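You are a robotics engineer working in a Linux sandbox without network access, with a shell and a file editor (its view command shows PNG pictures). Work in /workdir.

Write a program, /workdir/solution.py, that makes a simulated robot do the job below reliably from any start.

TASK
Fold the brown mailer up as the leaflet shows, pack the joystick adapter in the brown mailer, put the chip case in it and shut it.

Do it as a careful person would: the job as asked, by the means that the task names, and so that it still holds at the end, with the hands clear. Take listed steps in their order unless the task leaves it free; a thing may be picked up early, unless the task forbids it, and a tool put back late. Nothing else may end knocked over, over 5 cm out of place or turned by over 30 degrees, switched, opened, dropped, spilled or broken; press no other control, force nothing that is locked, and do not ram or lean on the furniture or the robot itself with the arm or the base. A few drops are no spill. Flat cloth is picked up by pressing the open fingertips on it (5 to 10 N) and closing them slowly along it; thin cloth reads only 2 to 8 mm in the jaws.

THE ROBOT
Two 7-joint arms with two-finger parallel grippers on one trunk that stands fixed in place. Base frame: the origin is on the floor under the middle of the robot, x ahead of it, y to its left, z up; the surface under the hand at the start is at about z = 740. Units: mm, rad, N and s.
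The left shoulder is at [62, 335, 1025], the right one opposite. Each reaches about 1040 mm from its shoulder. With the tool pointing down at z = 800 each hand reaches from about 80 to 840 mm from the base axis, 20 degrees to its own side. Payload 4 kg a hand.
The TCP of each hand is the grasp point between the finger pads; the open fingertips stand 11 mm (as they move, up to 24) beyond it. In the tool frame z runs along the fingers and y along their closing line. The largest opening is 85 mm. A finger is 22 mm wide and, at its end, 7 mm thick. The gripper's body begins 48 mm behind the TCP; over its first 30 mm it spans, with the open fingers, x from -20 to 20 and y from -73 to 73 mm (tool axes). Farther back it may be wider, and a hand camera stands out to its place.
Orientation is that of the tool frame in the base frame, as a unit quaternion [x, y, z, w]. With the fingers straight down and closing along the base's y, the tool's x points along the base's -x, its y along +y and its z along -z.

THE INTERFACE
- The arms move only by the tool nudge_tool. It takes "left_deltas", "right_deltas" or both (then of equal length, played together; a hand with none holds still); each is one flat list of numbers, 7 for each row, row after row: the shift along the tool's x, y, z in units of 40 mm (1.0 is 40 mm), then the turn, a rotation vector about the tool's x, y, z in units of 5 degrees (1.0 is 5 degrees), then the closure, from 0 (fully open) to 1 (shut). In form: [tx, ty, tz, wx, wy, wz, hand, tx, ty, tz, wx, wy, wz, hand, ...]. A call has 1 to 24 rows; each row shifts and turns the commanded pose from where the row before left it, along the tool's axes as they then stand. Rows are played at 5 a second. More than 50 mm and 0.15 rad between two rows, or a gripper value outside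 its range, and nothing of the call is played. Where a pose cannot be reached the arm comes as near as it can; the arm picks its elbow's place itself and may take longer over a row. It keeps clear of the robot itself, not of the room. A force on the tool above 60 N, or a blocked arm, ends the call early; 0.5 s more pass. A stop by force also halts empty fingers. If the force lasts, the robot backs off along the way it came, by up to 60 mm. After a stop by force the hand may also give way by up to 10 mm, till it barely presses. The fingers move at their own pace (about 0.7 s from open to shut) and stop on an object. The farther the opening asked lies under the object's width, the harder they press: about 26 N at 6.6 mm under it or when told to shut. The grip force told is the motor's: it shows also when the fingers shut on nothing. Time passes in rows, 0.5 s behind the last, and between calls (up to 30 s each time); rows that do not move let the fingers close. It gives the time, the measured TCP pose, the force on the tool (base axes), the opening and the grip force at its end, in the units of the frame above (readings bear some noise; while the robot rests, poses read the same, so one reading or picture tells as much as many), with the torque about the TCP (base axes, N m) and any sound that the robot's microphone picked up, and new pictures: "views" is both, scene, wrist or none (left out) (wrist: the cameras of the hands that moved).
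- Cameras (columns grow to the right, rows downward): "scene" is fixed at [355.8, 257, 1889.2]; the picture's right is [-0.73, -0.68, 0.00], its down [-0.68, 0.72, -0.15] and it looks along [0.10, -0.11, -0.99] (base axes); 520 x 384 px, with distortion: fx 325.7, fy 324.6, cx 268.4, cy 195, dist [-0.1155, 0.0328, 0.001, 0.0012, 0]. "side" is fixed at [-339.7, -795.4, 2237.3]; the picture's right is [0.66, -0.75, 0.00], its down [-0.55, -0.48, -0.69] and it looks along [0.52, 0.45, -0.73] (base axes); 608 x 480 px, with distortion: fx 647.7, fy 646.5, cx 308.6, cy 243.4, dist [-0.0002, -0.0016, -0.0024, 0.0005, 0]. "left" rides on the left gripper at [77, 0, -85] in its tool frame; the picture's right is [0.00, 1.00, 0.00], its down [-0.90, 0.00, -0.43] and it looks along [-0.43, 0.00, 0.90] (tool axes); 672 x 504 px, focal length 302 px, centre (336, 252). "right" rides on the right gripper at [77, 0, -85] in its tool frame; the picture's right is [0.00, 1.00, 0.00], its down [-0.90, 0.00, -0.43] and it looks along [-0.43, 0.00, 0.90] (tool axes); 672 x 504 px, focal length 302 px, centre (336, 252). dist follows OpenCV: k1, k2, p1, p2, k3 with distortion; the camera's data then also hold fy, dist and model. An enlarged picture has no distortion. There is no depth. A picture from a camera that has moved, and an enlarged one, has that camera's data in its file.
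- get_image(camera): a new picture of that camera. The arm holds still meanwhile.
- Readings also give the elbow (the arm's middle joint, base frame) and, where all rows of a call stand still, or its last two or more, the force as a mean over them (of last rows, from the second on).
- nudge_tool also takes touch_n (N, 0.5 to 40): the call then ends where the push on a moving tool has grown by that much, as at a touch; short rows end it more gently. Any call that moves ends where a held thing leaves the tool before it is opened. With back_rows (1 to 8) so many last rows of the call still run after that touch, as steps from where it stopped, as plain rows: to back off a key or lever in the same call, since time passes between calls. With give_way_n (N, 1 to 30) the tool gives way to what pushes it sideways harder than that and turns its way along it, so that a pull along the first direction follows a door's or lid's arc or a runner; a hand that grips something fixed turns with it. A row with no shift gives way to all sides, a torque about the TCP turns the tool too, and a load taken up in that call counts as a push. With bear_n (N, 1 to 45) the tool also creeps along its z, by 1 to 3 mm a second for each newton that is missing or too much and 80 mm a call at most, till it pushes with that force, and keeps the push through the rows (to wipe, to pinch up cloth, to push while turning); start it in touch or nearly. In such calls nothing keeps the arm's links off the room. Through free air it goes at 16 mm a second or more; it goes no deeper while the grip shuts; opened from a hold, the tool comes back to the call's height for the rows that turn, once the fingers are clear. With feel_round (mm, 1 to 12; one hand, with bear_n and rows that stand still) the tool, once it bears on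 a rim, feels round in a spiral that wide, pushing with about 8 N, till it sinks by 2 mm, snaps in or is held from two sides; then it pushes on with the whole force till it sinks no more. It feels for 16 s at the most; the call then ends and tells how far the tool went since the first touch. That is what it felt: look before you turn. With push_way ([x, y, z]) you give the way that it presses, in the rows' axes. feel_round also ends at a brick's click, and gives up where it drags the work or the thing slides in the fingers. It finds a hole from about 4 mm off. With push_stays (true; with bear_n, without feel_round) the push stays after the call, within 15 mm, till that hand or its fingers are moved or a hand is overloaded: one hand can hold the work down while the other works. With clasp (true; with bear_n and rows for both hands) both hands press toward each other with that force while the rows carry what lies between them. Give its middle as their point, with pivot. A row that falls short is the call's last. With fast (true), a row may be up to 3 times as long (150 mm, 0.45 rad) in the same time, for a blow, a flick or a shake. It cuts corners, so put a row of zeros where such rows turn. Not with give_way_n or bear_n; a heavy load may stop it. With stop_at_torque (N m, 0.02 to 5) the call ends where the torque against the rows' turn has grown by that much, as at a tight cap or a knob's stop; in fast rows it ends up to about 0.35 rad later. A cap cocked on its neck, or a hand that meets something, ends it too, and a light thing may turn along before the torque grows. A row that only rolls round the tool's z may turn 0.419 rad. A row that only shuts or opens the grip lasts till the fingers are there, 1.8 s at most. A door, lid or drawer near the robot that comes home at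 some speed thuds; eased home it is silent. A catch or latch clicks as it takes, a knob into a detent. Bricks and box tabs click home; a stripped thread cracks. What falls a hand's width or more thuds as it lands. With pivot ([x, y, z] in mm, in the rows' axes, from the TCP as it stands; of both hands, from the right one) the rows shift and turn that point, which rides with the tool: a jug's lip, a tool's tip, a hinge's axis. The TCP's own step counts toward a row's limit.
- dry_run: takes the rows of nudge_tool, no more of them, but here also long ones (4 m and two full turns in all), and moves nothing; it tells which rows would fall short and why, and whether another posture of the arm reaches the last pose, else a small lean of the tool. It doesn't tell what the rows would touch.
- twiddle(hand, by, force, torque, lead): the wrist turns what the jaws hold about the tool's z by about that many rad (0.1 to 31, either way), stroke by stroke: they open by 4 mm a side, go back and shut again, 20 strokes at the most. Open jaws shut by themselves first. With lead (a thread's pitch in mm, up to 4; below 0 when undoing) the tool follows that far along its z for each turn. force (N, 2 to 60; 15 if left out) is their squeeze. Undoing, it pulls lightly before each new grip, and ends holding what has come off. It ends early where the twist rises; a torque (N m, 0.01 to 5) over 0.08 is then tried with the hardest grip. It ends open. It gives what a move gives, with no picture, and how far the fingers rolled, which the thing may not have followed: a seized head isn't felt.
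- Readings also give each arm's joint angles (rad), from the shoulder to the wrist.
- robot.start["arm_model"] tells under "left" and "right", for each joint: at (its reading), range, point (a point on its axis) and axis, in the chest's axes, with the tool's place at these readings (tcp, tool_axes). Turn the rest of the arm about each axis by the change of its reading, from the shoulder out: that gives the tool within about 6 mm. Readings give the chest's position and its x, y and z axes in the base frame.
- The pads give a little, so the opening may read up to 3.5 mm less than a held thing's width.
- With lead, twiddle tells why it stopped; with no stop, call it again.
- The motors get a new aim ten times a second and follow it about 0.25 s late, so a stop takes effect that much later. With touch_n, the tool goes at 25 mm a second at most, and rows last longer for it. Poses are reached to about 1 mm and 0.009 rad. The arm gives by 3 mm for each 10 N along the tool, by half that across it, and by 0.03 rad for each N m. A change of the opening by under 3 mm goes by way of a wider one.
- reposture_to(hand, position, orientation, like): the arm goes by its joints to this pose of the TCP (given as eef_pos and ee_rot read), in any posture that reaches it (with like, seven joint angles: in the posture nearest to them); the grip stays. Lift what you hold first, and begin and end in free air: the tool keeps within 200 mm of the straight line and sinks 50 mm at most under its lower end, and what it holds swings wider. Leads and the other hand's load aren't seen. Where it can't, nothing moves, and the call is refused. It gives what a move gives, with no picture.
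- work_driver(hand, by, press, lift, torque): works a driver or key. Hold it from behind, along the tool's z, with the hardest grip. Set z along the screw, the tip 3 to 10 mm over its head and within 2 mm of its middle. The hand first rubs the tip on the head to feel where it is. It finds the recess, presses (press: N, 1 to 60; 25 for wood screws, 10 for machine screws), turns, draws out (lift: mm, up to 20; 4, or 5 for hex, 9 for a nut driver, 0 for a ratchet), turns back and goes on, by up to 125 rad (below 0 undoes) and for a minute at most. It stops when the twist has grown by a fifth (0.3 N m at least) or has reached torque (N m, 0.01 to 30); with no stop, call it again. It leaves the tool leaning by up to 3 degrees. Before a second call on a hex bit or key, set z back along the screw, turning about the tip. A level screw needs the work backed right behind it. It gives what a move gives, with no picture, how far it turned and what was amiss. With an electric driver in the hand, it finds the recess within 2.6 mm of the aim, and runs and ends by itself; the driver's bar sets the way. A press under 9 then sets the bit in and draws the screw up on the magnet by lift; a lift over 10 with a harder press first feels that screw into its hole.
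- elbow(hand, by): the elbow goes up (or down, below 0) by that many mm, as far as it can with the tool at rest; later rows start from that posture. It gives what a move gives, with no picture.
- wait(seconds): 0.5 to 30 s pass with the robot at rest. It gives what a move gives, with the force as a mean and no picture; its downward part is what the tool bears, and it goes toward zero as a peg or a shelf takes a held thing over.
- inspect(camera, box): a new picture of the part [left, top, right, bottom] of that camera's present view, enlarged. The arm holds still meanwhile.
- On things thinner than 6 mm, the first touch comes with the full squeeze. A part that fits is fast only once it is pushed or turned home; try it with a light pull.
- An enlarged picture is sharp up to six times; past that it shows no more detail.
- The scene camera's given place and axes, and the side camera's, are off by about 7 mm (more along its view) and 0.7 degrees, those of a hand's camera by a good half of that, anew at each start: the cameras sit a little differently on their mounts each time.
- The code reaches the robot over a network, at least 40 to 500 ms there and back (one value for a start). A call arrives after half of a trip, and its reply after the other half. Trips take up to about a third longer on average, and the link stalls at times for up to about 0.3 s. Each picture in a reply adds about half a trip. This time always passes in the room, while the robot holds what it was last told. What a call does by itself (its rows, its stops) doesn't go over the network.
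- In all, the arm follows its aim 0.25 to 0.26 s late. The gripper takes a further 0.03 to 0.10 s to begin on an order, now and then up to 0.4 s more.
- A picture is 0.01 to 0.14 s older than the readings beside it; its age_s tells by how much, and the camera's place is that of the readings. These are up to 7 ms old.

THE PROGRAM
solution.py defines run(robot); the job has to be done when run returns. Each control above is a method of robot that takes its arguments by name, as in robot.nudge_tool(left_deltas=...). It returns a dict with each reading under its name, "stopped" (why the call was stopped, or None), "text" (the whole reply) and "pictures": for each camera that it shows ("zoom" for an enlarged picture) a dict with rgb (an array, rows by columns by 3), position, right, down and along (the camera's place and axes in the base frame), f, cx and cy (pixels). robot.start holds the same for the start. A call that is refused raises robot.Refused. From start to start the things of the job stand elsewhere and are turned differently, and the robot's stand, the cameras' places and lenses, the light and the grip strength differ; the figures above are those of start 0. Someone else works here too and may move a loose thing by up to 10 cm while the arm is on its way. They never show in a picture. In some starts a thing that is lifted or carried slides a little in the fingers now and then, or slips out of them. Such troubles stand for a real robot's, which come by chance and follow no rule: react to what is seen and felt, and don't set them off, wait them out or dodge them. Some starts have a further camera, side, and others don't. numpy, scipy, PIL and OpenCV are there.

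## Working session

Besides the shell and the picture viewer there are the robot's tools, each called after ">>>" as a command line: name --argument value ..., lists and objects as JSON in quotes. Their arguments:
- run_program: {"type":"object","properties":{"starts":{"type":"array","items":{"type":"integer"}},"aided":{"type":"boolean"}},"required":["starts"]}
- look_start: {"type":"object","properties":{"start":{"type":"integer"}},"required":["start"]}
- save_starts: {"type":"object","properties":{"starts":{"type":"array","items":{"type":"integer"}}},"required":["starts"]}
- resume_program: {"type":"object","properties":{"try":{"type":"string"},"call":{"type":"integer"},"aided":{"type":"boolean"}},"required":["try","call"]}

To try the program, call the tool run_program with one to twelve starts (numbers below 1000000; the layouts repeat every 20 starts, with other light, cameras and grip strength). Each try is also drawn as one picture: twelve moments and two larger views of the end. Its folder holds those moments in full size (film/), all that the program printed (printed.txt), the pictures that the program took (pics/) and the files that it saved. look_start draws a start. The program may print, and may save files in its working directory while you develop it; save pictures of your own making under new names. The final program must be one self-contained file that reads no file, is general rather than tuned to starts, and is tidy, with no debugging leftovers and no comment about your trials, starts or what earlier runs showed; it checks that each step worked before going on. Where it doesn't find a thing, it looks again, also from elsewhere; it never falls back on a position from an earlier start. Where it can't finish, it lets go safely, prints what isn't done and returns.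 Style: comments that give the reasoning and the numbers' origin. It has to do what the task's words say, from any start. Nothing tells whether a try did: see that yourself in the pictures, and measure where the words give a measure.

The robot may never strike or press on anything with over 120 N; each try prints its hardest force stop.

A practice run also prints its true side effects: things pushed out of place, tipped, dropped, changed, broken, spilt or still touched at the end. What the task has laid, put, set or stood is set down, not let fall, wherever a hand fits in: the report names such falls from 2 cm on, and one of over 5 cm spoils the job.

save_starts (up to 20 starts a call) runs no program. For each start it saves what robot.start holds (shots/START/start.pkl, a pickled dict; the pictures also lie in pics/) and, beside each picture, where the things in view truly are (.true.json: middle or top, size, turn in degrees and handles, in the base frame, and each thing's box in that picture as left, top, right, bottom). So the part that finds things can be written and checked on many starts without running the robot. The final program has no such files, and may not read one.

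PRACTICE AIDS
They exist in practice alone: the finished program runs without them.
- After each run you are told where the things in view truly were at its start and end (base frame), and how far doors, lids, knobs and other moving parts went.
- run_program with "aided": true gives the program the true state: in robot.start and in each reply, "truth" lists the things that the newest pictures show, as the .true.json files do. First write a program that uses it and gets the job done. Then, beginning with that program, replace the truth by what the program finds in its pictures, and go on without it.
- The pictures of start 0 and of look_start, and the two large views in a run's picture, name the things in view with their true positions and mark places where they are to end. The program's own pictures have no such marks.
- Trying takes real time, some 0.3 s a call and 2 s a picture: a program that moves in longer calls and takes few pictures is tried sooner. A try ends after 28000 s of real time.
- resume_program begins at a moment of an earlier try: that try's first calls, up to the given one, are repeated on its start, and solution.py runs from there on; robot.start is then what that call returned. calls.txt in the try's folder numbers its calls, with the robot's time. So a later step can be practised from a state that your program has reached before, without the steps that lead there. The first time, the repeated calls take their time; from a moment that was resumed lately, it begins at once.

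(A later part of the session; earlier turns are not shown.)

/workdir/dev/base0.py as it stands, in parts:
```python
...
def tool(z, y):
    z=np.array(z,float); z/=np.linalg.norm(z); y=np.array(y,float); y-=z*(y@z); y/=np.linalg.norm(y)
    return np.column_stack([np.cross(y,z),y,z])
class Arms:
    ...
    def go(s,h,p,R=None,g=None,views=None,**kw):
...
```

>>> run_program --starts '[16]' --aided true

```text
start 16: the program ran to its end; ended at 9 s after 7 calls; force stops 0; side effects: none; picture: runs/002_start16/film.png
truly, at the start (base frame, mm): brown mailer middle [478.0, 65.0, 741.0], turned -79.0 degrees; joystick adapter middle [417.0, 369.0, 748.0], turned 88.0 degrees; brown mailer inside top [482.0, 66.0, 743.0], turned -79.0 degrees; chip case middle [435.0, -211.0, 748.0], turned 39.0 degrees; brown mailer right wall top middle [508.0, -90.0, 741.0], turned to 0.0 degrees (shut 90.0, open 0.0); brown mailer right inner wall middle [514.0, -123.0, 741.0], turned to 0.0 degrees (shut 90.0, open 0.0); brown mailer right outer wall middle [501.0, -57.0, 741.0], turned to -0.0 degrees (shut 90.0, open 0.0); brown mailer right back ear middle [584.0, -32.0, 741.0], turned to 0.0 degrees (shut 90.0, open 0.0); brown mailer left inner wall middle [442.0, 253.0, 741.0], turned to 0.0 degrees (shut 90.0, open 0.0); brown mailer right front ear middle [415.0, -64.0, 741.0], turned to -0.0 degrees (shut 90.0, open 0.0); brown mailer left back ear middle [540.0, 194.0, 741.0], turned to 0.0 degrees (shut 90.0, open 0.0); brown mailer left wall top middle [448.0, 220.0, 741.0], turned to 0.0 degrees (shut 90.0, open 0.0); brown mailer left lid wing middle [628.0, 200.0, 741.0], turned to 0.0 degrees (shut 90.0, open 0.0); brown mailer left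 outer wall middle [455.0, 187.0, 741.0], turned to -0.0 degrees (shut 90.0, open 0.0); brown mailer right lid wing middle [668.0, -5.0, 741.0], turned to 0.0 degrees (shut 90.0, open 0.0); brown mailer back wall middle [564.0, 81.0, 741.0], turned to -0.0 degrees (shut 90.0, open 0.0)
truly, at the end (base frame, mm): brown mailer middle [478.0, 65.0, 741.0], turned -79.0 degrees; joystick adapter middle [417.0, 369.0, 748.0], turned 88.0 degrees; brown mailer inside top [482.0, 66.0, 743.0], turned -79.0 degrees; chip case middle [435.0, -211.0, 748.0], turned 39.0 degrees; mailer leaflet middle [892.0, 141.0, 873.0], turned -81.0 degrees; brown mailer left lid wing middle [628.0, 200.0, 741.0], turned to 0.0 degrees (shut 90.0, open 0.0); brown mailer tuck flap middle [728.0, 113.0, 741.0], turned to -0.0 degrees (shut 90.0, open 0.0); brown mailer lid middle [647.0, 97.0, 741.0], turned to -0.0 degrees (shut 90.0, open 0.0); brown mailer right wall top middle [508.0, -90.0, 741.0], turned to 0.0 degrees (shut 90.0, open 0.0); brown mailer right inner wall middle [514.0, -123.0, 741.0], turned to 0.0 degrees (shut 90.0, open 0.0); brown mailer right outer wall middle [501.0, -57.0, 741.0], turned to -0.0 degrees (shut 90.0, open 0.0); brown mailer right back ear middle [584.0, -32.0, 741.0], turned to 0.0 degrees (shut 90.0, open 0.0); brown mailer left back ear middle [540.0, 194.0, 741.0], turned to 0.0 degrees (shut 90.0, open 0.0); brown mailer right front ear middle [415.0, -64.0, 741.0], turned to -0.0 degrees (shut 90.0, open 0.0); brown mailer back wall middle [564.0, 81.0, 741.0], turned to -0.0 degrees (shut 90.0, open 0.0); brown mailer right lid wing middle [668.0, -5.0, 741.0], turned to 0.0 degrees (shut 90.0, open 0.0)
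truly, parts that move: brown mailer right wall top turns from 90 (shut) to 0 (open) degrees: 0 at the start, 0 to 0 on the way, 0 at the end; brown mailer right inner wall turns from 90 (shut) to 0 (open) degrees: 0 at the start, 0 to 0 on the way, 0 at the end; brown mailer right outer wall turns from 90 (shut) to 0 (open) degrees: -0 at the start, -0 to -0 on the way, -0 at the end; brown mailer right back ear turns from 90 (shut) to 0 (open) degrees: 0 at the start, 0 to 0 on the way, 0 at the end; brown mailer left inner wall turns from 90 (shut) to 0 (open) degrees: 0 at the start, 0 to 0 on the way, 0 at the end; brown mailer right front ear turns from 90 (shut) to 0 (open) degrees: -0 at the start, -0 to -0 on the way, -0 at the end; brown mailer left back ear turns from 90 (shut) to 0 (open) degrees: 0 at the start, 0 to 0 on the way, 0 at the end; brown mailer left wall top turns from 90 (shut) to 0 (open) degrees: 0 at the start, 0 to 0 on the way, 0 at the end
[438.0, 274.0, 741.0]], 'moves': 'turns', 'axis': [0.98, 0.19, 0.0], 'pivot': [448.0, 223.0, 741.0], 'now': 0.0, 'shut_open': [90.0, 0.0]}, {'name': 'brown mailer right front ear', 'centre': [415.0, -64.0, 741.0], 'handles': [[423.0, -83.0, 741.0]], 'moves': 'turns', 'axis': [-0.98, -0.19, 0.0], 'pivot': [409.0, -40.0, 741.0], 'now': -0.0, 'shut_open': [90.0, 0.0]}, {'name': 'brown mailer left back ear', 'centre': [540.0, 194.0, 741.0], 'handles': [[533.0, 212.0, 741.0]], 'moves': 'turns', 'axis': [0.98, 0.19, 0.0], 'pivot': [547.0, 170.0, 741.0], 'now': 0.0, 'shut_open': [90.0, 0.0]}, {'name': 'brown mailer left wall top', 'centre': [448.0, 220.0, 741.0], 'moves': 'turns', 'axis': [0.98, 0.19, 0.0], 'pivot': [449.0, 216.0, 741.0], 'now': 0.0, 'shut_open': [90.0, 0.0]}, {'name': 'brown mailer left lid wing',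 'centre': [628.0, 200.0, 741.0], 'handles': [[635.0, 223.0, 741.0]], 'moves': 'turns', 'axis': [0.98, 0.19, 0.0], 'pivot': [630.0, 177.0, 741.0], 'now': 0.0, 'shut_open': [90.0, 0.0]}, {'name': 'brown mailer left outer wall', 'centre': [455.0, 187.0, 741.0], 'moves': 'turns', 'axis': [0.98, 0.19, 0.0], 'pivot': [460.0, 156.0, 741.0], 'now': -0.0, 'shut_open': [90.0, 0.0]}, {'name': 'brown mailer right lid wing', 'centre': [668.0, -5.0, 741.0], 'handles': [[683.0, -24.0, 741.0]], 'moves': 'turns', 'axis': [-0.98, -0.19, 0.0], 'pivot': [661.0, 16.0, 741.0], 'now': 0.0, 'shut_open': [90.0, 0.0]}, {'name': 'brown mailer back wall', 'centre': [564.0, 81.0, 741.0], 'moves': 'turns', 'axis': [0.19, -0.98, 0.0], 'pivot': [533.0, 75.0, 741.0], 'now': -0.0, 'shut_open': [90.0, 0.0]}]
left [ 560.   60. 1000.] -> [561.8, 60.6, 999.9] None
time_s: 2.9
left_eef_pos: [561.8, 60.6, 999.9]
left_ee_rot: [0.0, 1.0, 0.0, 0.0]
left_ft_force: [-0.3, 0.7, -0.1]
left_moment: [0.01, 0.0, -0.04]
left_width: 84.8
left_grip_force: 0.1
left_joint angles: [1.019, 0.958, 1.435, 1.091, -0.965, 1.738, -3.061]
left_elbow: [251.4, 40.3, 1263.3]
right_eef_pos: [534.4, -98.7, 1018.1]
right_ee_rot: [0.0, 1.0, 0.0, 0.0]
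right_ft_force: [-0.4, 0.3, 0.7]
right_moment: [0.0, -0.01, 0.01]
right_width: 85.2
right_grip_force: 0.0
right_joint angles: [0.194, 0.595, -0.483, 1.194, 0.267, 1.414, 2.496]
right_elbow: [290.4, -289.5, 1375.6]
left joints allow a turn about the tool's z of: [6.283, 0.0]
chest position: [-0.1, 0.0, 1024.8]
chest axes: [[1.0, 0.0, 0.0], [0.0, 1.0, 0.0], [0.0, 0.0, 1.0]]
left [720. 250. 960.] -> [720.1, 249.8, 961.0] None
left [720. 250. 960.] -> [720.1, 249.3, 961.1] None
```

```bash
cd /workdir; ls -R runs/002_start16; cat runs/002_start16/calls.txt | cut -c1-300; head -c 1500 runs/002_start16/printed.txt
```

```text
runs/002_start16:
calls.txt
film
film.png
pics
printed.txt
solution.py
top.pkl

runs/002_start16/film:
00_0s.png
01_0s.png
02_3s.png
03_3s.png
04_3s.png
05_7s.png
06_7s.png
07_8s.png
08_8s.png
09_8s.png
10_9s.png
11_9s.png

runs/002_start16/pics:
000_left.json
000_left.png
000_right.json
000_right.png
000_scene.json
000_scene.png
000_side.json
000_side.png
001_left.json
001_left.png
001_scene.json
001_scene.png
002_zoom.json
002_zoom.png
003_zoom.json
003_zoom.png
004_left.json
004_left.png
004_scene.json
004_scene.png
005_zoom.json
005_zoom.png
006_left.json
006_left.png
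006_scene.json
006_scene.png
007_zoom.json
007_zoom.png
1 2.9 s nudge_tool
2 3.2 s inspect
3 3.4 s inspect
4 6.6 s nudge_tool
5 6.9 s inspect
6 8.4 s nudge_tool
7 8.7 s inspect
dict_keys(['stopped', 'text', 'time_s', 'left_eef_pos', 'left_ee_rot', 'left_ft_force', 'left_moment', 'left_width', 'left_grip_force', 'left_joint angles', 'left_elbow', 'right_eef_pos', 'right_ee_rot', 'right_ft_force', 'right_moment', 'right_width', 'right_grip_force', 'right_joint angles', 'right_elbow', 'chest position', 'chest axes', 'truth', 'pictures', 'arm_model'])
[{'name': 'brown mailer', 'centre': [478.0, 65.0, 741.0], 'size': [186.0, 113.0, 3.0], 'yaw': -79.0, 'tilt': 0, 'foot_top_z': [740.0, 743.0]}, {'name': 'joystick adapter', 'centre': [417.0, 369.0, 748.0], 'size': [42.0, 77.0, 17.0], 'yaw': 88.0, 'tilt': 0, 'foot_top_z': [740.0, 757.0]}, {'name': 'brown mailer inside', 'top': [482.0, 66.0, 743.0], 'size': [142.0, 86.0], 'yaw': -79.0}, {'name': 'chip case', 'centre': [435.0, -211.0, 748.0], 'size': [38.0, 76.0, 16.0], 'yaw': 39.0, 'tilt': 0, 'foot_top_z': [740.0, 756.0]}, {'name': 'brown mailer right wall top', 'centre': [508.0, -90.0, 741.0], 'moves': 'turns', 'axis': [-0.98, -0.19, 0.0], 'pivot': [507.0, -87.0, 741.0], 'now': 0.0, 'shut_open': [90.0, 0.0]}, {'name': 'brown mailer right inner wall', 'centre': [514.0, -123.0, 741.0], 'handles': [[518.0, -145.0, 741.0]], 'moves': 'turns', 'axis': [-0.98, -0.19, 0.0], 'pivot': [508.0, -93.0, 741.0], 'now': 0.0, 'shut_open': [90.0, 0.0]}, {'name': 'brown mailer right outer wall', 'centre': [501.0, -57.0, 741.0], 'moves': 'turns', 'axis': [-0.98, -0.19, 0.0], 'pivot': [496.0, -27.0, 741.0], 'now': -0.0, 'shut_op
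```

View /workdir/runs/002_start16/film.png

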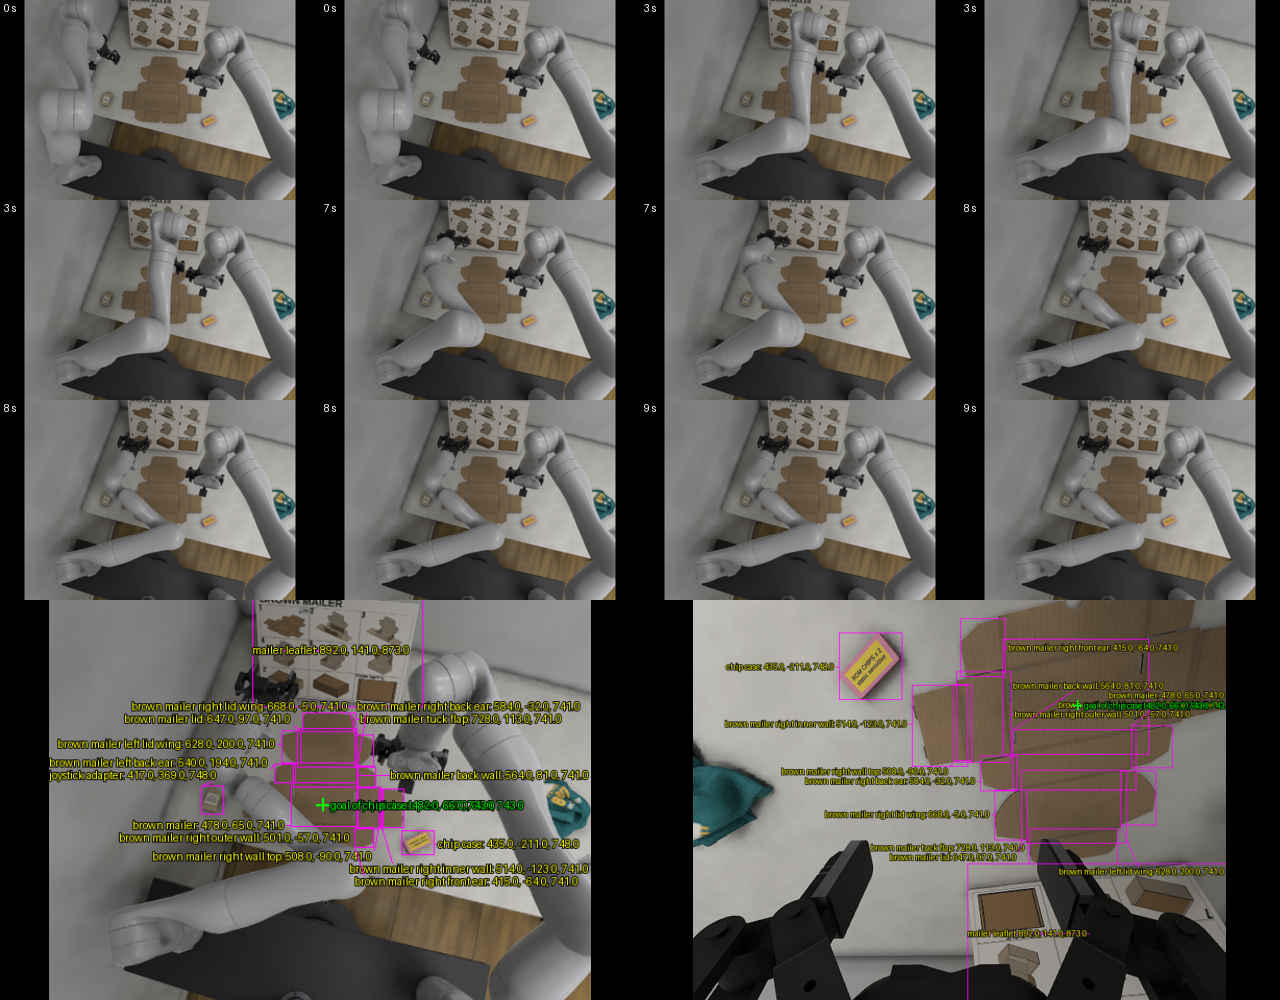

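View /workdir/runs/002_start16/pics/001_left.png

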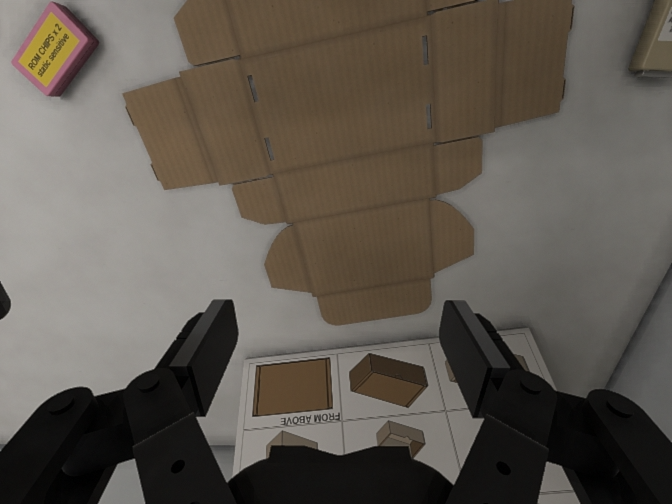

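View /workdir/runs/002_start16/pics/004_left.png

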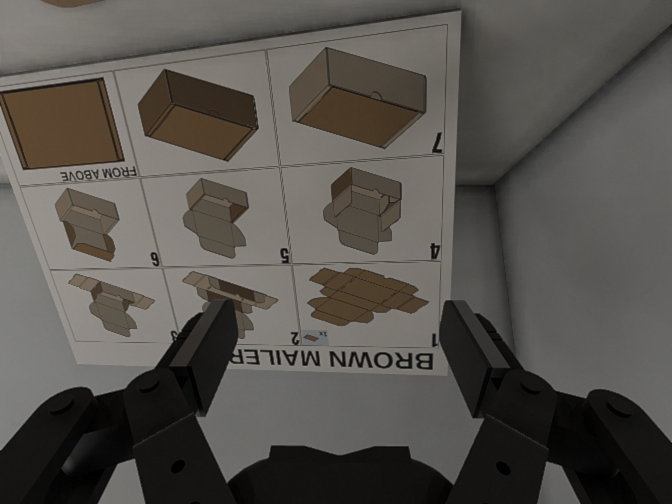

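View /workdir/runs/002_start16/pics/007_zoom.png

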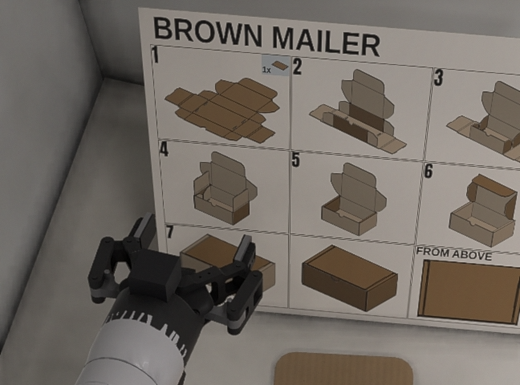

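```bash
cd /workdir; cat dev/base0.py > solution.py; cat >> solution.py <<'EOF'
def run(robot):
    a=Arms(robot)
    a.go('right',[450,-350,1050])
    r=a.go('left',[420,60,1000],views='wrist')
    pickle.dump(r,open('top.pkl','wb'))
    r=a.go('left',[500,60,1000],tool([-0.43,0,-0.9],[0,1,0]),views='wrist')
    r=a.go('left',[640,70,1080],tool([-0.43,0,-0.9],[0,1,0]),views='wrist')
    pickle.dump(r,open('top2.pkl','wb'))
    for b in ([150,0,430,210],[330,0,610,210],[150,130,430,340],[330,130,610,340]):
        robot.inspect(camera='left',box=b)
    r=a.go('left',[680,100,1010],tool([1,0.15,-0.35],[0,1,0]),views='wrist')
    pickle.dump(r,open('leaf.pkl','wb'))
    pic=r['pictures']['left']
    c=np.array([892,141,873.]); u=np.array([np.cos(np.radians(-81)),np.sin(np.radians(-81)),0]); 
    for x in (140,260,380):
        for y in (30,115,200):
            robot.inspect(camera='left',box=[x,y,x+150,y+112])
EOF
```

```text
(no output)
```

>>> run_program --starts '[16]'

```text
start 16: the program ran to its end; ended at 14 s after 18 calls; force stops 0; side effects: none; picture: runs/003_start16/film.png
truly, at the start (base frame, mm): brown mailer middle [478.0, 65.0, 741.0], turned -79.0 degrees; joystick adapter middle [417.0, 369.0, 748.0], turned 88.0 degrees; brown mailer inside top [482.0, 66.0, 743.0], turned -79.0 degrees; chip case middle [435.0, -211.0, 748.0], turned 39.0 degrees; brown mailer right wall top middle [508.0, -90.0, 741.0], turned to 0.0 degrees (shut 90.0, open 0.0); brown mailer right inner wall middle [514.0, -123.0, 741.0], turned to 0.0 degrees (shut 90.0, open 0.0); brown mailer right outer wall middle [501.0, -57.0, 741.0], turned to -0.0 degrees (shut 90.0, open 0.0); brown mailer right back ear middle [584.0, -32.0,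 741.0], turned to 0.0 degrees (shut 90.0, open 0.0); brown mailer left inner wall middle [442.0, 253.0, 741.0], turned to 0.0 degrees (shut 90.0, open 0.0); brown mailer right front ear middle [415.0, -64.0, 741.0], turned to -0.0 degrees (shut 90.0, open 0.0); brown mailer left back ear middle [540.0, 194.0, 741.0], turned to 0.0 degrees (shut 90.0, open 0.0); brown mailer left wall top middle [448.0, 220.0, 741.0], turned to 0.0 degrees (shut 90.0, open 0.0); brown mailer left lid wing middle [628.0, 200.0, 741.0], turned to 0.0 degrees (shut 90.0, open 0.0); brown mailer left outer wall middle [455.0, 187.0, 741.0], turned to -0.0 degrees (shut 90.0, open 0.0); brown mailer right lid wing middle [668.0, -5.0, 741.0], turned to 0.0 degrees (shut 90.0, open 0.0); brown mailer back wall middle [564.0, 81.0, 741.0], turned to -0.0 degrees (shut 90.0, open 0.0)
truly, at the end (base frame, mm): brown mailer middle [478.0, 65.0, 741.0], turned -79.0 degrees; joystick adapter middle [417.0, 369.0, 748.0], turned 88.0 degrees; brown mailer inside top [482.0, 66.0, 743.0], turned -79.0 degrees; chip case middle [435.0, -211.0, 748.0], turned 39.0 degrees; brown mailer back wall middle [564.0, 81.0, 741.0], turned to -0.0 degrees (shut 90.0, open 0.0); brown mailer left back ear middle [540.0, 194.0, 741.0], turned to 0.0 degrees (shut 90.0, open 0.0); brown mailer left outer wall middle [455.0, 187.0, 741.0], turned to -0.0 degrees (shut 90.0, open 0.0); brown mailer lid middle [647.0, 97.0, 741.0], turned to -0.0 degrees (shut 90.0, open 0.0); brown mailer right back ear middle [584.0, -32.0, 741.0], turned to 0.0 degrees (shut 90.0, open 0.0); brown mailer front wall middle [393.0, 48.0, 741.0], turned to 0.0 degrees (shut 90.0, open 0.0); brown mailer right outer wall middle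 [501.0, -57.0, 741.0], turned to -0.0 degrees (shut 90.0, open 0.0); brown mailer left lid wing middle [628.0, 200.0, 741.0], turned to 0.0 degrees (shut 90.0, open 0.0); brown mailer left wall top middle [448.0, 220.0, 741.0], turned to 0.0 degrees (shut 90.0, open 0.0); brown mailer left front ear middle [372.0, 162.0, 741.0], turned to -0.0 degrees (shut 90.0, open 0.0); brown mailer right lid wing middle [668.0, -5.0, 741.0], turned to 0.0 degrees (shut 90.0, open 0.0); brown mailer right wall top middle [508.0, -90.0, 741.0], turned to 0.0 degrees (shut 90.0, open 0.0)
truly, parts that move: brown mailer right wall top turns from 90 (shut) to 0 (open) degrees: 0 at the start, 0 to 0 on the way, 0 at the end; brown mailer right inner wall turns from 90 (shut) to 0 (open) degrees: 0 at the start, 0 to 0 on the way, 0 at the end; brown mailer right outer wall turns from 90 (shut) to 0 (open) degrees: -0 at the start, -0 to -0 on the way, -0 at the end; brown mailer right back ear turns from 90 (shut) to 0 (open) degrees: 0 at the start, 0 to 0 on the way, 0 at the end; brown mailer left inner wall turns from 90 (shut) to 0 (open) degrees: 0 at the start, 0 to 0 on the way, 0 at the end; brown mailer right front ear turns from 90 (shut) to 0 (open) degrees: -0 at the start, -0 to -0 on the way, -0 at the end; brown mailer left back ear turns from 90 (shut) to 0 (open) degrees: 0 at the start, 0 to 0 on the way, 0 at the end; brown mailer left wall top turns from 90 (shut) to 0 (open) degrees: 0 at the start, 0 to 0 on the way, 0 at the end
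right [ 450. -350. 1050.] -> [450.7, -351.0, 1049.1] None
left [ 420.   60. 1000.] -> [420.1, 60.6, 1001.3] None
left [ 500.   60. 1000.] -> [478.5, 61.2, 1000.7] None
left [ 640.   70. 1080.] -> [481.4, 62.7, 1002.0] None
left [ 680.  100. 1010.] -> [525.7, 89.7, 941.0] None
```

```bash
cd /workdir; ls runs/003_start16/pics/*.png; cat > dev/mont.py <<'EOF'
import sys,cv2,numpy as np,os
def mont(files,out,cols=3,w=520,rot=False,gain=1.0):
    ims=[]
    for f in files:
        im=cv2.imread(f)
        if rot: im=im[::-1,::-1]
        im=cv2.resize(im,(w,int(w*0.75)),interpolation=cv2.INTER_AREA)
        im=np.clip(im*gain,0,255).astype(np.uint8)
        cv2.putText(im,os.path.basename(f)[:-4],(3,14),0,0.45,(0,0,255),1)
        ims.append(im)
    while len(ims)%cols: ims.append(ims[0]*0)
    cv2.imwrite(out,np.vstack([np.hstack(ims[r:r+cols]) for r in range(0,len(ims),cols)]))
if __name__=='__main__':
    import argparse
    p=argparse.ArgumentParser(); p.add_argument('files',nargs='+'); p.add_argument('-o',default='/workdir/tmp/m.png'); p.add_argument('-c',type=int,default=3); p.add_argument('-w',type=int,default=520); p.add_argument('-r',action='store_true'); p.add_argument('-g',type=float,default=1.0)
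    a=p.parse_args(); mont(a.files,a.o,a.c,a.w,a.r,a.g)
EOF
python3 dev/mont.py runs/003_start16/pics/00[2-9]_left.png -c 2 -w 672 -g 1.4
```

```text
runs/003_start16/pics/000_left.png
runs/003_start16/pics/000_right.png
runs/003_start16/pics/000_scene.png
runs/003_start16/pics/000_side.png
runs/003_start16/pics/002_left.png
runs/003_start16/pics/003_left.png
runs/003_start16/pics/005_left.png
runs/003_start16/pics/006_zoom.png
runs/003_start16/pics/007_zoom.png
runs/003_start16/pics/008_zoom.png
runs/003_start16/pics/009_zoom.png
runs/003_start16/pics/010_left.png
runs/003_start16/pics/012_zoom.png
runs/003_start16/pics/013_zoom.png
runs/003_start16/pics/014_zoom.png
runs/003_start16/pics/015_zoom.png
runs/003_start16/pics/016_zoom.png
runs/003_start16/pics/017_zoom.png
runs/003_start16/pics/018_zoom.png
runs/003_start16/pics/019_zoom.png
runs/003_start16/pics/020_zoom.png
```

View /workdir/tmp/m.png

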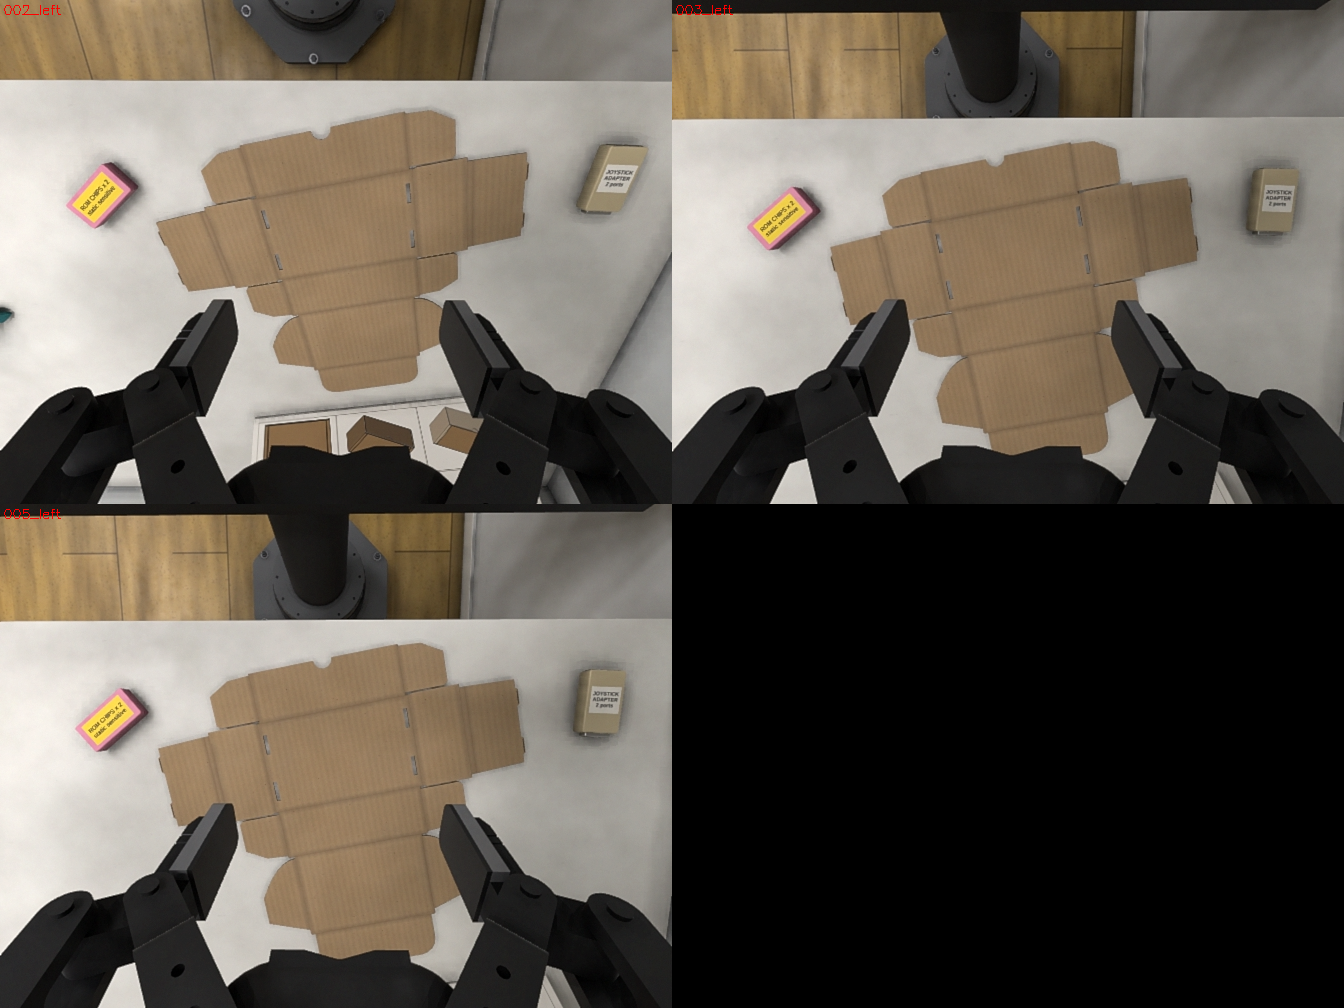

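```bash
cd /workdir; cat dev/base0.py > solution.py; cat >> solution.py <<'EOF'
def run(robot):
    a=Arms(robot)
    a.go('right',[450,-350,1050])
    r=a.go('left',[520,100,1000],views='wrist')
    for b in ([150,0,350,150],[330,0,530,150],[450,0,650,150],[100,100,300,250],[250,100,450,250],[400,100,600,250],[220,200,470,387]):
        robot.inspect(camera='left',box=b)
    r=a.go('left',[740,130,1000],tool([1,0.12,-0.7],[0,1,0]),views='wrist')
    r=robot.inspect(camera='left',box=[120,0,540,315])
    for x in (150,270,380):
        for y in (120,200):
            robot.inspect(camera='left',box=[x,y,x+150,y+112])
EOF
```

```text
(no output)
```

>>> run_program --starts '[16]'

```text
start 16: the program ran to its end; ended at 11 s after 17 calls; force stops 0; side effects: none; picture: runs/004_start16/film.png
truly, at the start (base frame, mm): brown mailer middle [478.0, 65.0, 741.0], turned -79.0 degrees; joystick adapter middle [417.0, 369.0, 748.0], turned 88.0 degrees; brown mailer inside top [482.0, 66.0, 743.0], turned -79.0 degrees; chip case middle [435.0, -211.0, 748.0], turned 39.0 degrees; brown mailer right wall top middle [508.0, -90.0, 741.0], turned to 0.0 degrees (shut 90.0, open 0.0); brown mailer right inner wall middle [514.0, -123.0, 741.0], turned to 0.0 degrees (shut 90.0, open 0.0); brown mailer right outer wall middle [501.0, -57.0, 741.0], turned to -0.0 degrees (shut 90.0, open 0.0); brown mailer right back ear middle [584.0, -32.0, 741.0], turned to 0.0 degrees (shut 90.0, open 0.0); brown mailer left inner wall middle [442.0, 253.0, 741.0], turned to 0.0 degrees (shut 90.0, open 0.0); brown mailer right front ear middle [415.0, -64.0, 741.0], turned to -0.0 degrees (shut 90.0, open 0.0); brown mailer left back ear middle [540.0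, 194.0, 741.0], turned to 0.0 degrees (shut 90.0, open 0.0); brown mailer left wall top middle [448.0, 220.0, 741.0], turned to 0.0 degrees (shut 90.0, open 0.0); brown mailer left lid wing middle [628.0, 200.0, 741.0], turned to 0.0 degrees (shut 90.0, open 0.0); brown mailer left outer wall middle [455.0, 187.0, 741.0], turned to -0.0 degrees (shut 90.0, open 0.0); brown mailer right lid wing middle [668.0, -5.0, 741.0], turned to 0.0 degrees (shut 90.0, open 0.0); brown mailer back wall middle [564.0, 81.0, 741.0], turned to -0.0 degrees (shut 90.0, open 0.0)
truly, at the end (base frame, mm): brown mailer middle [478.0, 65.0, 741.0], turned -79.0 degrees; joystick adapter middle [417.0, 369.0, 748.0], turned 88.0 degrees; brown mailer inside top [482.0, 66.0, 743.0], turned -79.0 degrees; chip case middle [435.0, -211.0, 748.0], turned 39.0 degrees; mailer leaflet middle [892.0, 141.0, 873.0], turned -81.0 degrees; brown mailer tuck flap middle [728.0, 113.0, 741.0], turned to -0.0 degrees (shut 90.0, open 0.0); brown mailer lid middle [647.0, 97.0, 741.0], turned to -0.0 degrees (shut 90.0, open 0.0); brown mailer left lid wing middle [628.0, 200.0, 741.0], turned to 0.0 degrees (shut 90.0, open 0.0); brown mailer right lid wing middle [668.0, -5.0, 741.0], turned to 0.0 degrees (shut 90.0, open 0.0); brown mailer back wall middle [564.0, 81.0, 741.0], turned to -0.0 degrees (shut 90.0, open 0.0); brown mailer left back ear middle [540.0, 194.0, 741.0], turned to 0.0 degrees (shut 90.0, open 0.0); brown mailer right back ear middle [584.0, -32.0, 741.0], turned to 0.0 degrees (shut 90.0, open 0.0); teal club t-shirt middle [618.0, -557.0, 766.0]; brown mailer right inner wall middle [514.0, -123.0, 741.0], turned to 0.0 degrees (shut 90.0, open 0.0); brown mailer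 left outer wall middle [455.0, 187.0, 741.0], turned to -0.0 degrees (shut 90.0, open 0.0); brown mailer right outer wall middle [501.0, -57.0, 741.0], turned to -0.0 degrees (shut 90.0, open 0.0)
truly, parts that move: brown mailer right wall top turns from 90 (shut) to 0 (open) degrees: 0 at the start, 0 to 0 on the way, 0 at the end; brown mailer right inner wall turns from 90 (shut) to 0 (open) degrees: 0 at the start, 0 to 0 on the way, 0 at the end; brown mailer right outer wall turns from 90 (shut) to 0 (open) degrees: -0 at the start, -0 to -0 on the way, -0 at the end; brown mailer right back ear turns from 90 (shut) to 0 (open) degrees: 0 at the start, 0 to 0 on the way, 0 at the end; brown mailer left inner wall turns from 90 (shut) to 0 (open) degrees: 0 at the start, 0 to 0 on the way, 0 at the end; brown mailer right front ear turns from 90 (shut) to 0 (open) degrees: -0 at the start, -0 to -0 on the way, -0 at the end; brown mailer left back ear turns from 90 (shut) to 0 (open) degrees: 0 at the start, 0 to 0 on the way, 0 at the end; brown mailer left wall top turns from 90 (shut) to 0 (open) degrees: 0 at the start, 0 to 0 on the way, 0 at the end
right [ 450. -350. 1050.] -> [450.7, -350.9, 1049.5] None
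left [ 520.  100. 1000.] -> [520.6, 102.1, 1001.3] None
left [ 740.  130. 1000.] -> [739.9, 130.9, 1000.9] None
```

```bash
cd /workdir; d=$(ls -d runs/* | tail -1); ls $d/pics/*.png | tr '\n' ' '; f=($(ls $d/pics/*zoom.png)); python3 dev/mont.py ${f[@]:7} -c 3 -w 560 -g 1.6 -r
```

```text
runs/004_start16/pics/000_left.png runs/004_start16/pics/000_right.png runs/004_start16/pics/000_scene.png runs/004_start16/pics/000_side.png runs/004_start16/pics/002_left.png runs/004_start16/pics/003_zoom.png runs/004_start16/pics/005_zoom.png runs/004_start16/pics/006_zoom.png runs/004_start16/pics/007_zoom.png runs/004_start16/pics/008_zoom.png runs/004_start16/pics/009_zoom.png runs/004_start16/pics/010_zoom.png runs/004_start16/pics/011_left.png runs/004_start16/pics/012_zoom.png runs/004_start16/pics/013_zoom.png runs/004_start16/pics/014_zoom.png runs/004_start16/pics/015_zoom.png runs/004_start16/pics/017_zoom.png runs/004_start16/pics/018_zoom.png runs/004_start16/pics/019_zoom.png 
```

View /workdir/tmp/m.png

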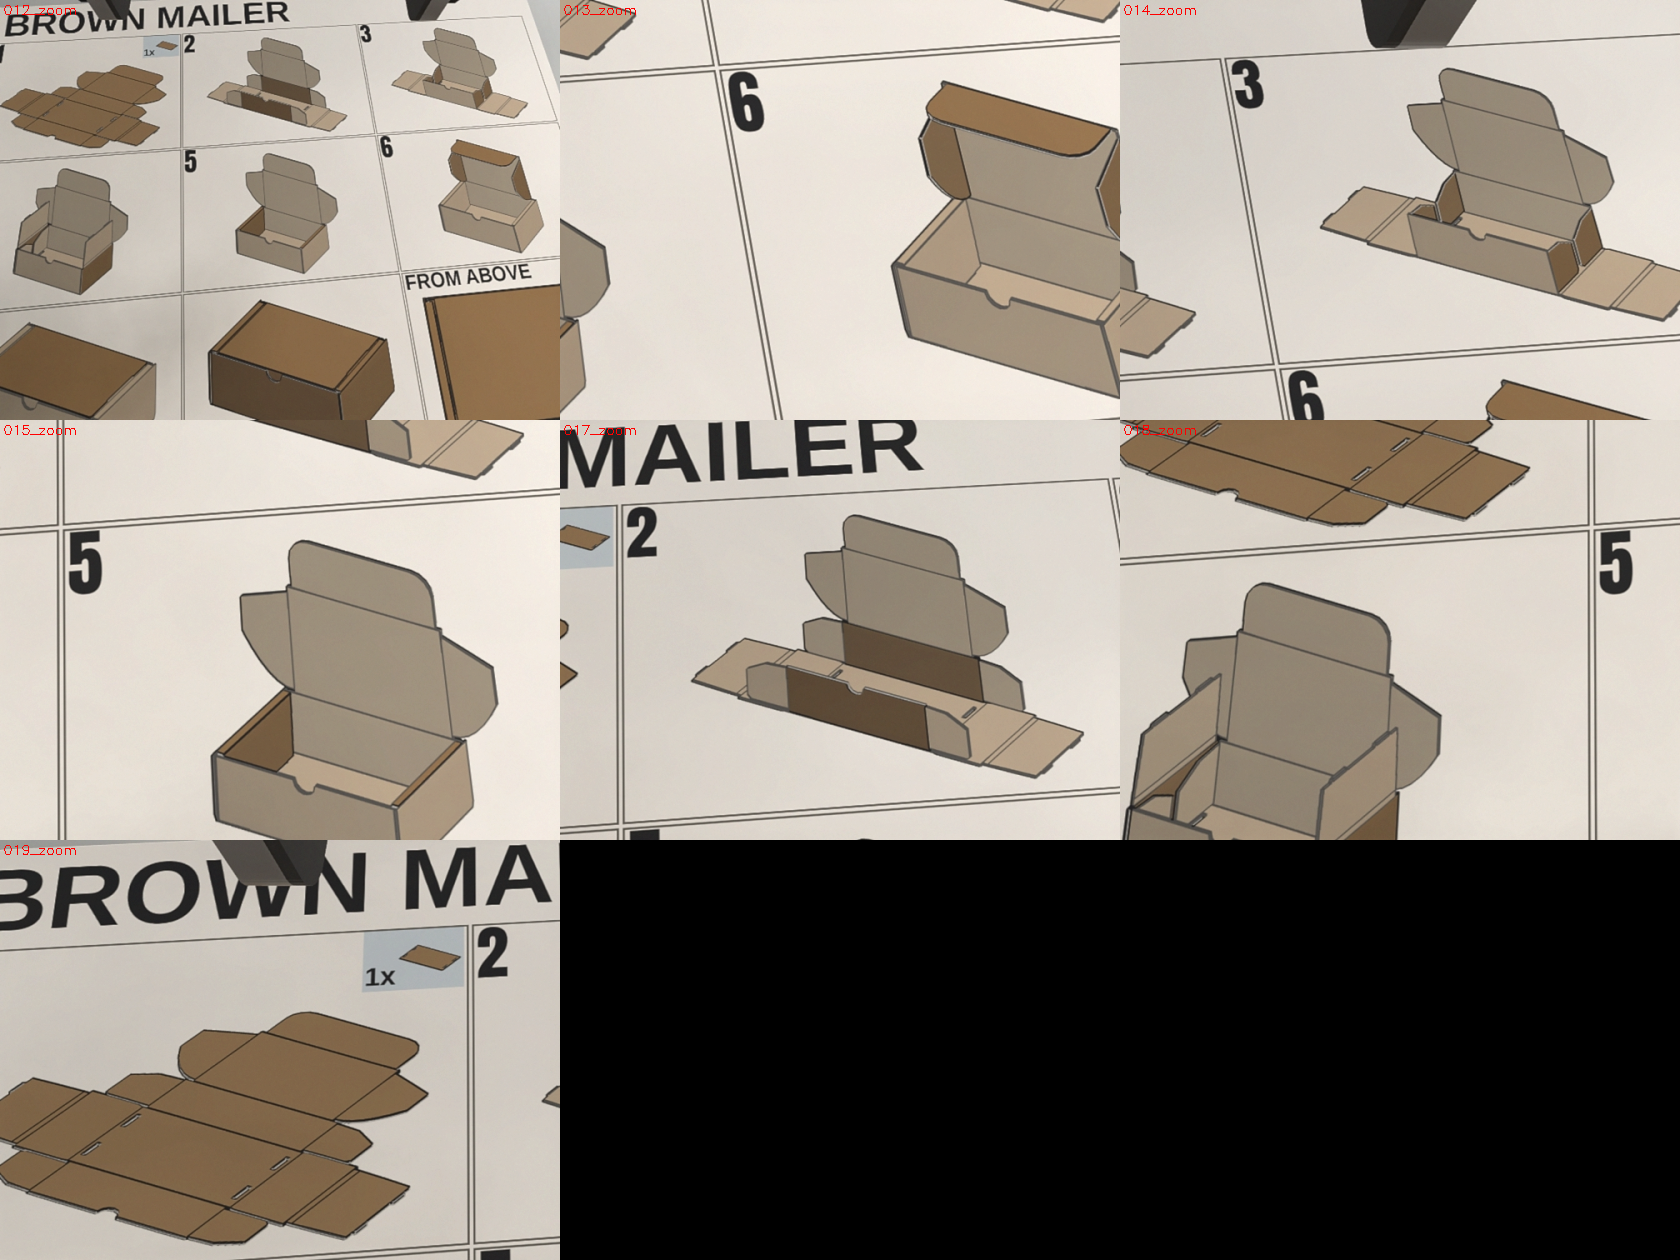

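```bash
cd /workdir; cat > tmp/geo.py <<'EOF'
import json,glob,numpy as np,collections
acc=collections.defaultdict(list)
for i in range(20):
    T={}
    for f in glob.glob(f'shots/{i}/pics/*.true.json'):
        for t in json.load(open(f))['things']: T[t['name']]=t
    m=T['brown mailer']; 
    # refine yaw from far parts
    a=np.radians(m['yaw']); R=np.array([[np.cos(a),-np.sin(a),0],[np.sin(a),np.cos(a),0],[0,0,1]])
    for n,t in T.items():
        if n.startswith('brown mailer '):
            for k in ('centre','pivot','top'):
                if k in t: acc[n,k].append(R.T@(np.array(t[k])-m['centre']))
            if 'handles' in t: acc[n,'h'].append(R.T@(np.array(t['handles'][0])-m['centre']))
for k in sorted(acc): print(k,len(acc[k]),np.mean(acc[k],0).round(1),np.std(acc[k],0).round(1))
EOF
python3 tmp/geo.py
cat > tmp/rect.py <<'EOF'
import json,cv2,numpy as np,sys
def rect(f,c,yaw,z,ext=(-240,240,-140,290),s=3):
    im=cv2.imread(f); cam=json.load(open(f[:-4]+'.json'))
    a=np.radians(yaw)
    u,v=np.meshgrid(np.arange(ext[0],ext[1],1/s),np.arange(ext[3],ext[2],-1/s))
    P=np.stack([c[0]+u*np.cos(a)-v*np.sin(a),c[1]+u*np.sin(a)+v*np.cos(a),u*0+z],-1)-cam['position']
    d=P@cam['along']; x=cam['cx']+cam['f']*(P@cam['right'])/d; y=cam['cy']+cam['f']*(P@cam['down'])/d
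    return cv2.remap(im,(x-.5).astype('f4'),(y-.5).astype('f4'),cv2.INTER_CUBIC)
if __name__=='__main__':
    out=rect('runs/004_start16/pics/002_left.png',(478,65),-79,743)
    for n in (3,5,6,7,8,9,10):
        r=rect(f'runs/004_start16/pics/{n:03d}_zoom.png',(478,65),-79,743)
        m=cv2.erode((r.sum(2)>0).astype('u1'),np.ones((7,7)))>0
        out[m]=r[m]
    out=np.clip(out*1.6,0,255).astype('u1')
    for x in range(-240,240,20):
        cv2.line(out,((x+240)*3,0),((x+240)*3,12),(255,0,0),1); cv2.putText(out,str(x),((x+240)*3-12,25),0,.4,(255,0,0))
    for y in range(-140,290,20):
        cv2.line(out,(0,(290-y)*3),(12,(290-y)*3),(255,0,0),1); cv2.putText(out,str(y),(14,(290-y)*3+4),0,.4,(255,0,0))
    cv2.imwrite('tmp/rect.png',out)
EOF
python3 tmp/rect.py
```

```text
('brown mailer back wall', 'centre') 17 [ 0.2 87.1  0. ] [0.4 0.4 0. ]
('brown mailer back wall', 'pivot') 17 [ 0.2 56.4  0. ] [0.4 0.4 0. ]
('brown mailer front wall', 'centre') 17 [ -0.2 -86.6   0. ] [0.6 0.5 0. ]
('brown mailer front wall', 'pivot') 17 [  0.1 -56.6   0. ] [0.4 0.4 0. ]
('brown mailer inside', 'top') 20 [0. 4. 2.] [0.4 0.4 0. ]
('brown mailer left back ear', 'centre') 19 [-114.8   85.7    0. ] [0.7 0.8 0. ]
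('brown mailer left back ear', 'h') 19 [-134.3   81.9    0. ] [0.6 0.9 0. ]
('brown mailer left back ear', 'pivot') 19 [-89.7  87.8   0. ] [0.4 0.7 0. ]
('brown mailer left front ear', 'centre') 14 [-114.9  -85.6    0. ] [0.6 0.8 0. ]
('brown mailer left front ear', 'h') 14 [-134.4  -81.7    0. ] [0.6 0.9 0. ]
('brown mailer left front ear', 'pivot') 14 [-90.  -87.6   0. ] [0.5 0.7 0. ]
('brown mailer left inner wall', 'centre') 17 [-191.1    0.3    0. ] [0.4 1.  0. ]
('brown mailer left inner wall', 'h') 17 [-213.4    0.3    0. ] [0.4 1.3 0. ]
('brown mailer left inner wall', 'pivot') 17 [-1.61e+02  1.00e-01  0.00e+00] [0.4 1.1 0. ]
('brown mailer left lid wing', 'centre') 15 [-104.1  173.2    0. ] [1.  0.7 0. ]
('brown mailer left lid wing', 'h') 15 [-125.7  184.7    0. ] [1.1 0.9 0. ]
('brown mailer left lid wing', 'pivot') 15 [-81.6 170.9   0. ] [1.  0.6 0. ]
('brown mailer left outer wall', 'centre') 18 [-124.1    0.2    0. ] [0.4 0.7 0. ]
('brown mailer left outer wall', 'pivot') 18 [-93.3   0.1   0. ] [0.4 0.6 0. ]
('brown mailer left wall top', 'centre') 19 [-157.9    0.2    0. ] [0.3 1.  0. ]
('brown mailer left wall top', 'pivot') 19 [-154.5    0.3    0. ] [0.4 0.9 0. ]
('brown mailer lid', 'centre') 11 [  0.4 172.5   0. ] [0.9 0.5 0. ]
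('brown mailer lid', 'pivot') 11 [  0.4 117.5   0. ] [0.6 0.5 0. ]
('brown mailer right back ear', 'centre') 10 [114.8  85.6   0. ] [0.6 0.9 0. ]
('brown mailer right back ear', 'h') 10 [134.3  81.9   0. ] [0.5 1.  0. ]
('brown mailer right back ear', 'pivot') 10 [89.9 87.5  0. ] [0.4 0.7 0. ]
('brown mailer right front ear', 'centre') 12 [115.1 -85.6   0. ] [0.6 0.7 0. ]
('brown mailer right front ear', 'h') 12 [134.4 -81.5   0. ] [0.4 0.8 0. ]
('brown mailer right front ear', 'pivot') 12 [ 90.  -87.7   0. ] [0.6 0.6 0. ]
('brown mailer right inner wall', 'centre') 9 [ 1.911e+02 -1.000e-01  0.000e+00] [0.4 1.3 0. ]
('brown mailer right inner wall', 'h') 9 [ 2.133e+02 -2.000e-01  0.000e+00] [0.4 1.3 0. ]
('brown mailer right inner wall', 'pivot') 9 [ 1.611e+02 -1.000e-01  0.000e+00] [0.3 1.2 0. ]
('brown mailer right lid wing', 'centre') 8 [104.4 173.    0. ] [0.9 0.7 0. ]
('brown mailer right lid wing', 'h') 8 [126.2 184.5   0. ] [1.1 0.8 0. ]
('brown mailer right lid wing', 'pivot') 8 [ 82.3 170.5   0. ] [0.9 0.6 0. ]
('brown mailer right outer wall', 'centre') 12 [124.1  -0.3   0. ] [0.3 0.9 0. ]
('brown mailer right outer wall', 'pivot') 12 [93.3 -0.3  0. ] [0.3 0.6 0. ]
('brown mailer right wall top', 'centre') 12 [157.8   0.    0. ] [0.4 1.  0. ]
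('brown mailer right wall top', 'pivot') 12 [154.3  -0.    0. ] [0.4 1.  0. ]
('brown mailer tuck flap', 'centre') 10 [  0.5 254.1   0. ] [1.4 0.4 0. ]
('brown mailer tuck flap', 'h') 10 [  0.5 273.    0. ] [1.3 0.4 0. ]
('brown mailer tuck flap', 'pivot') 10 [  0.3 226.9   0. ] [1.2 0.4 0. ]
```

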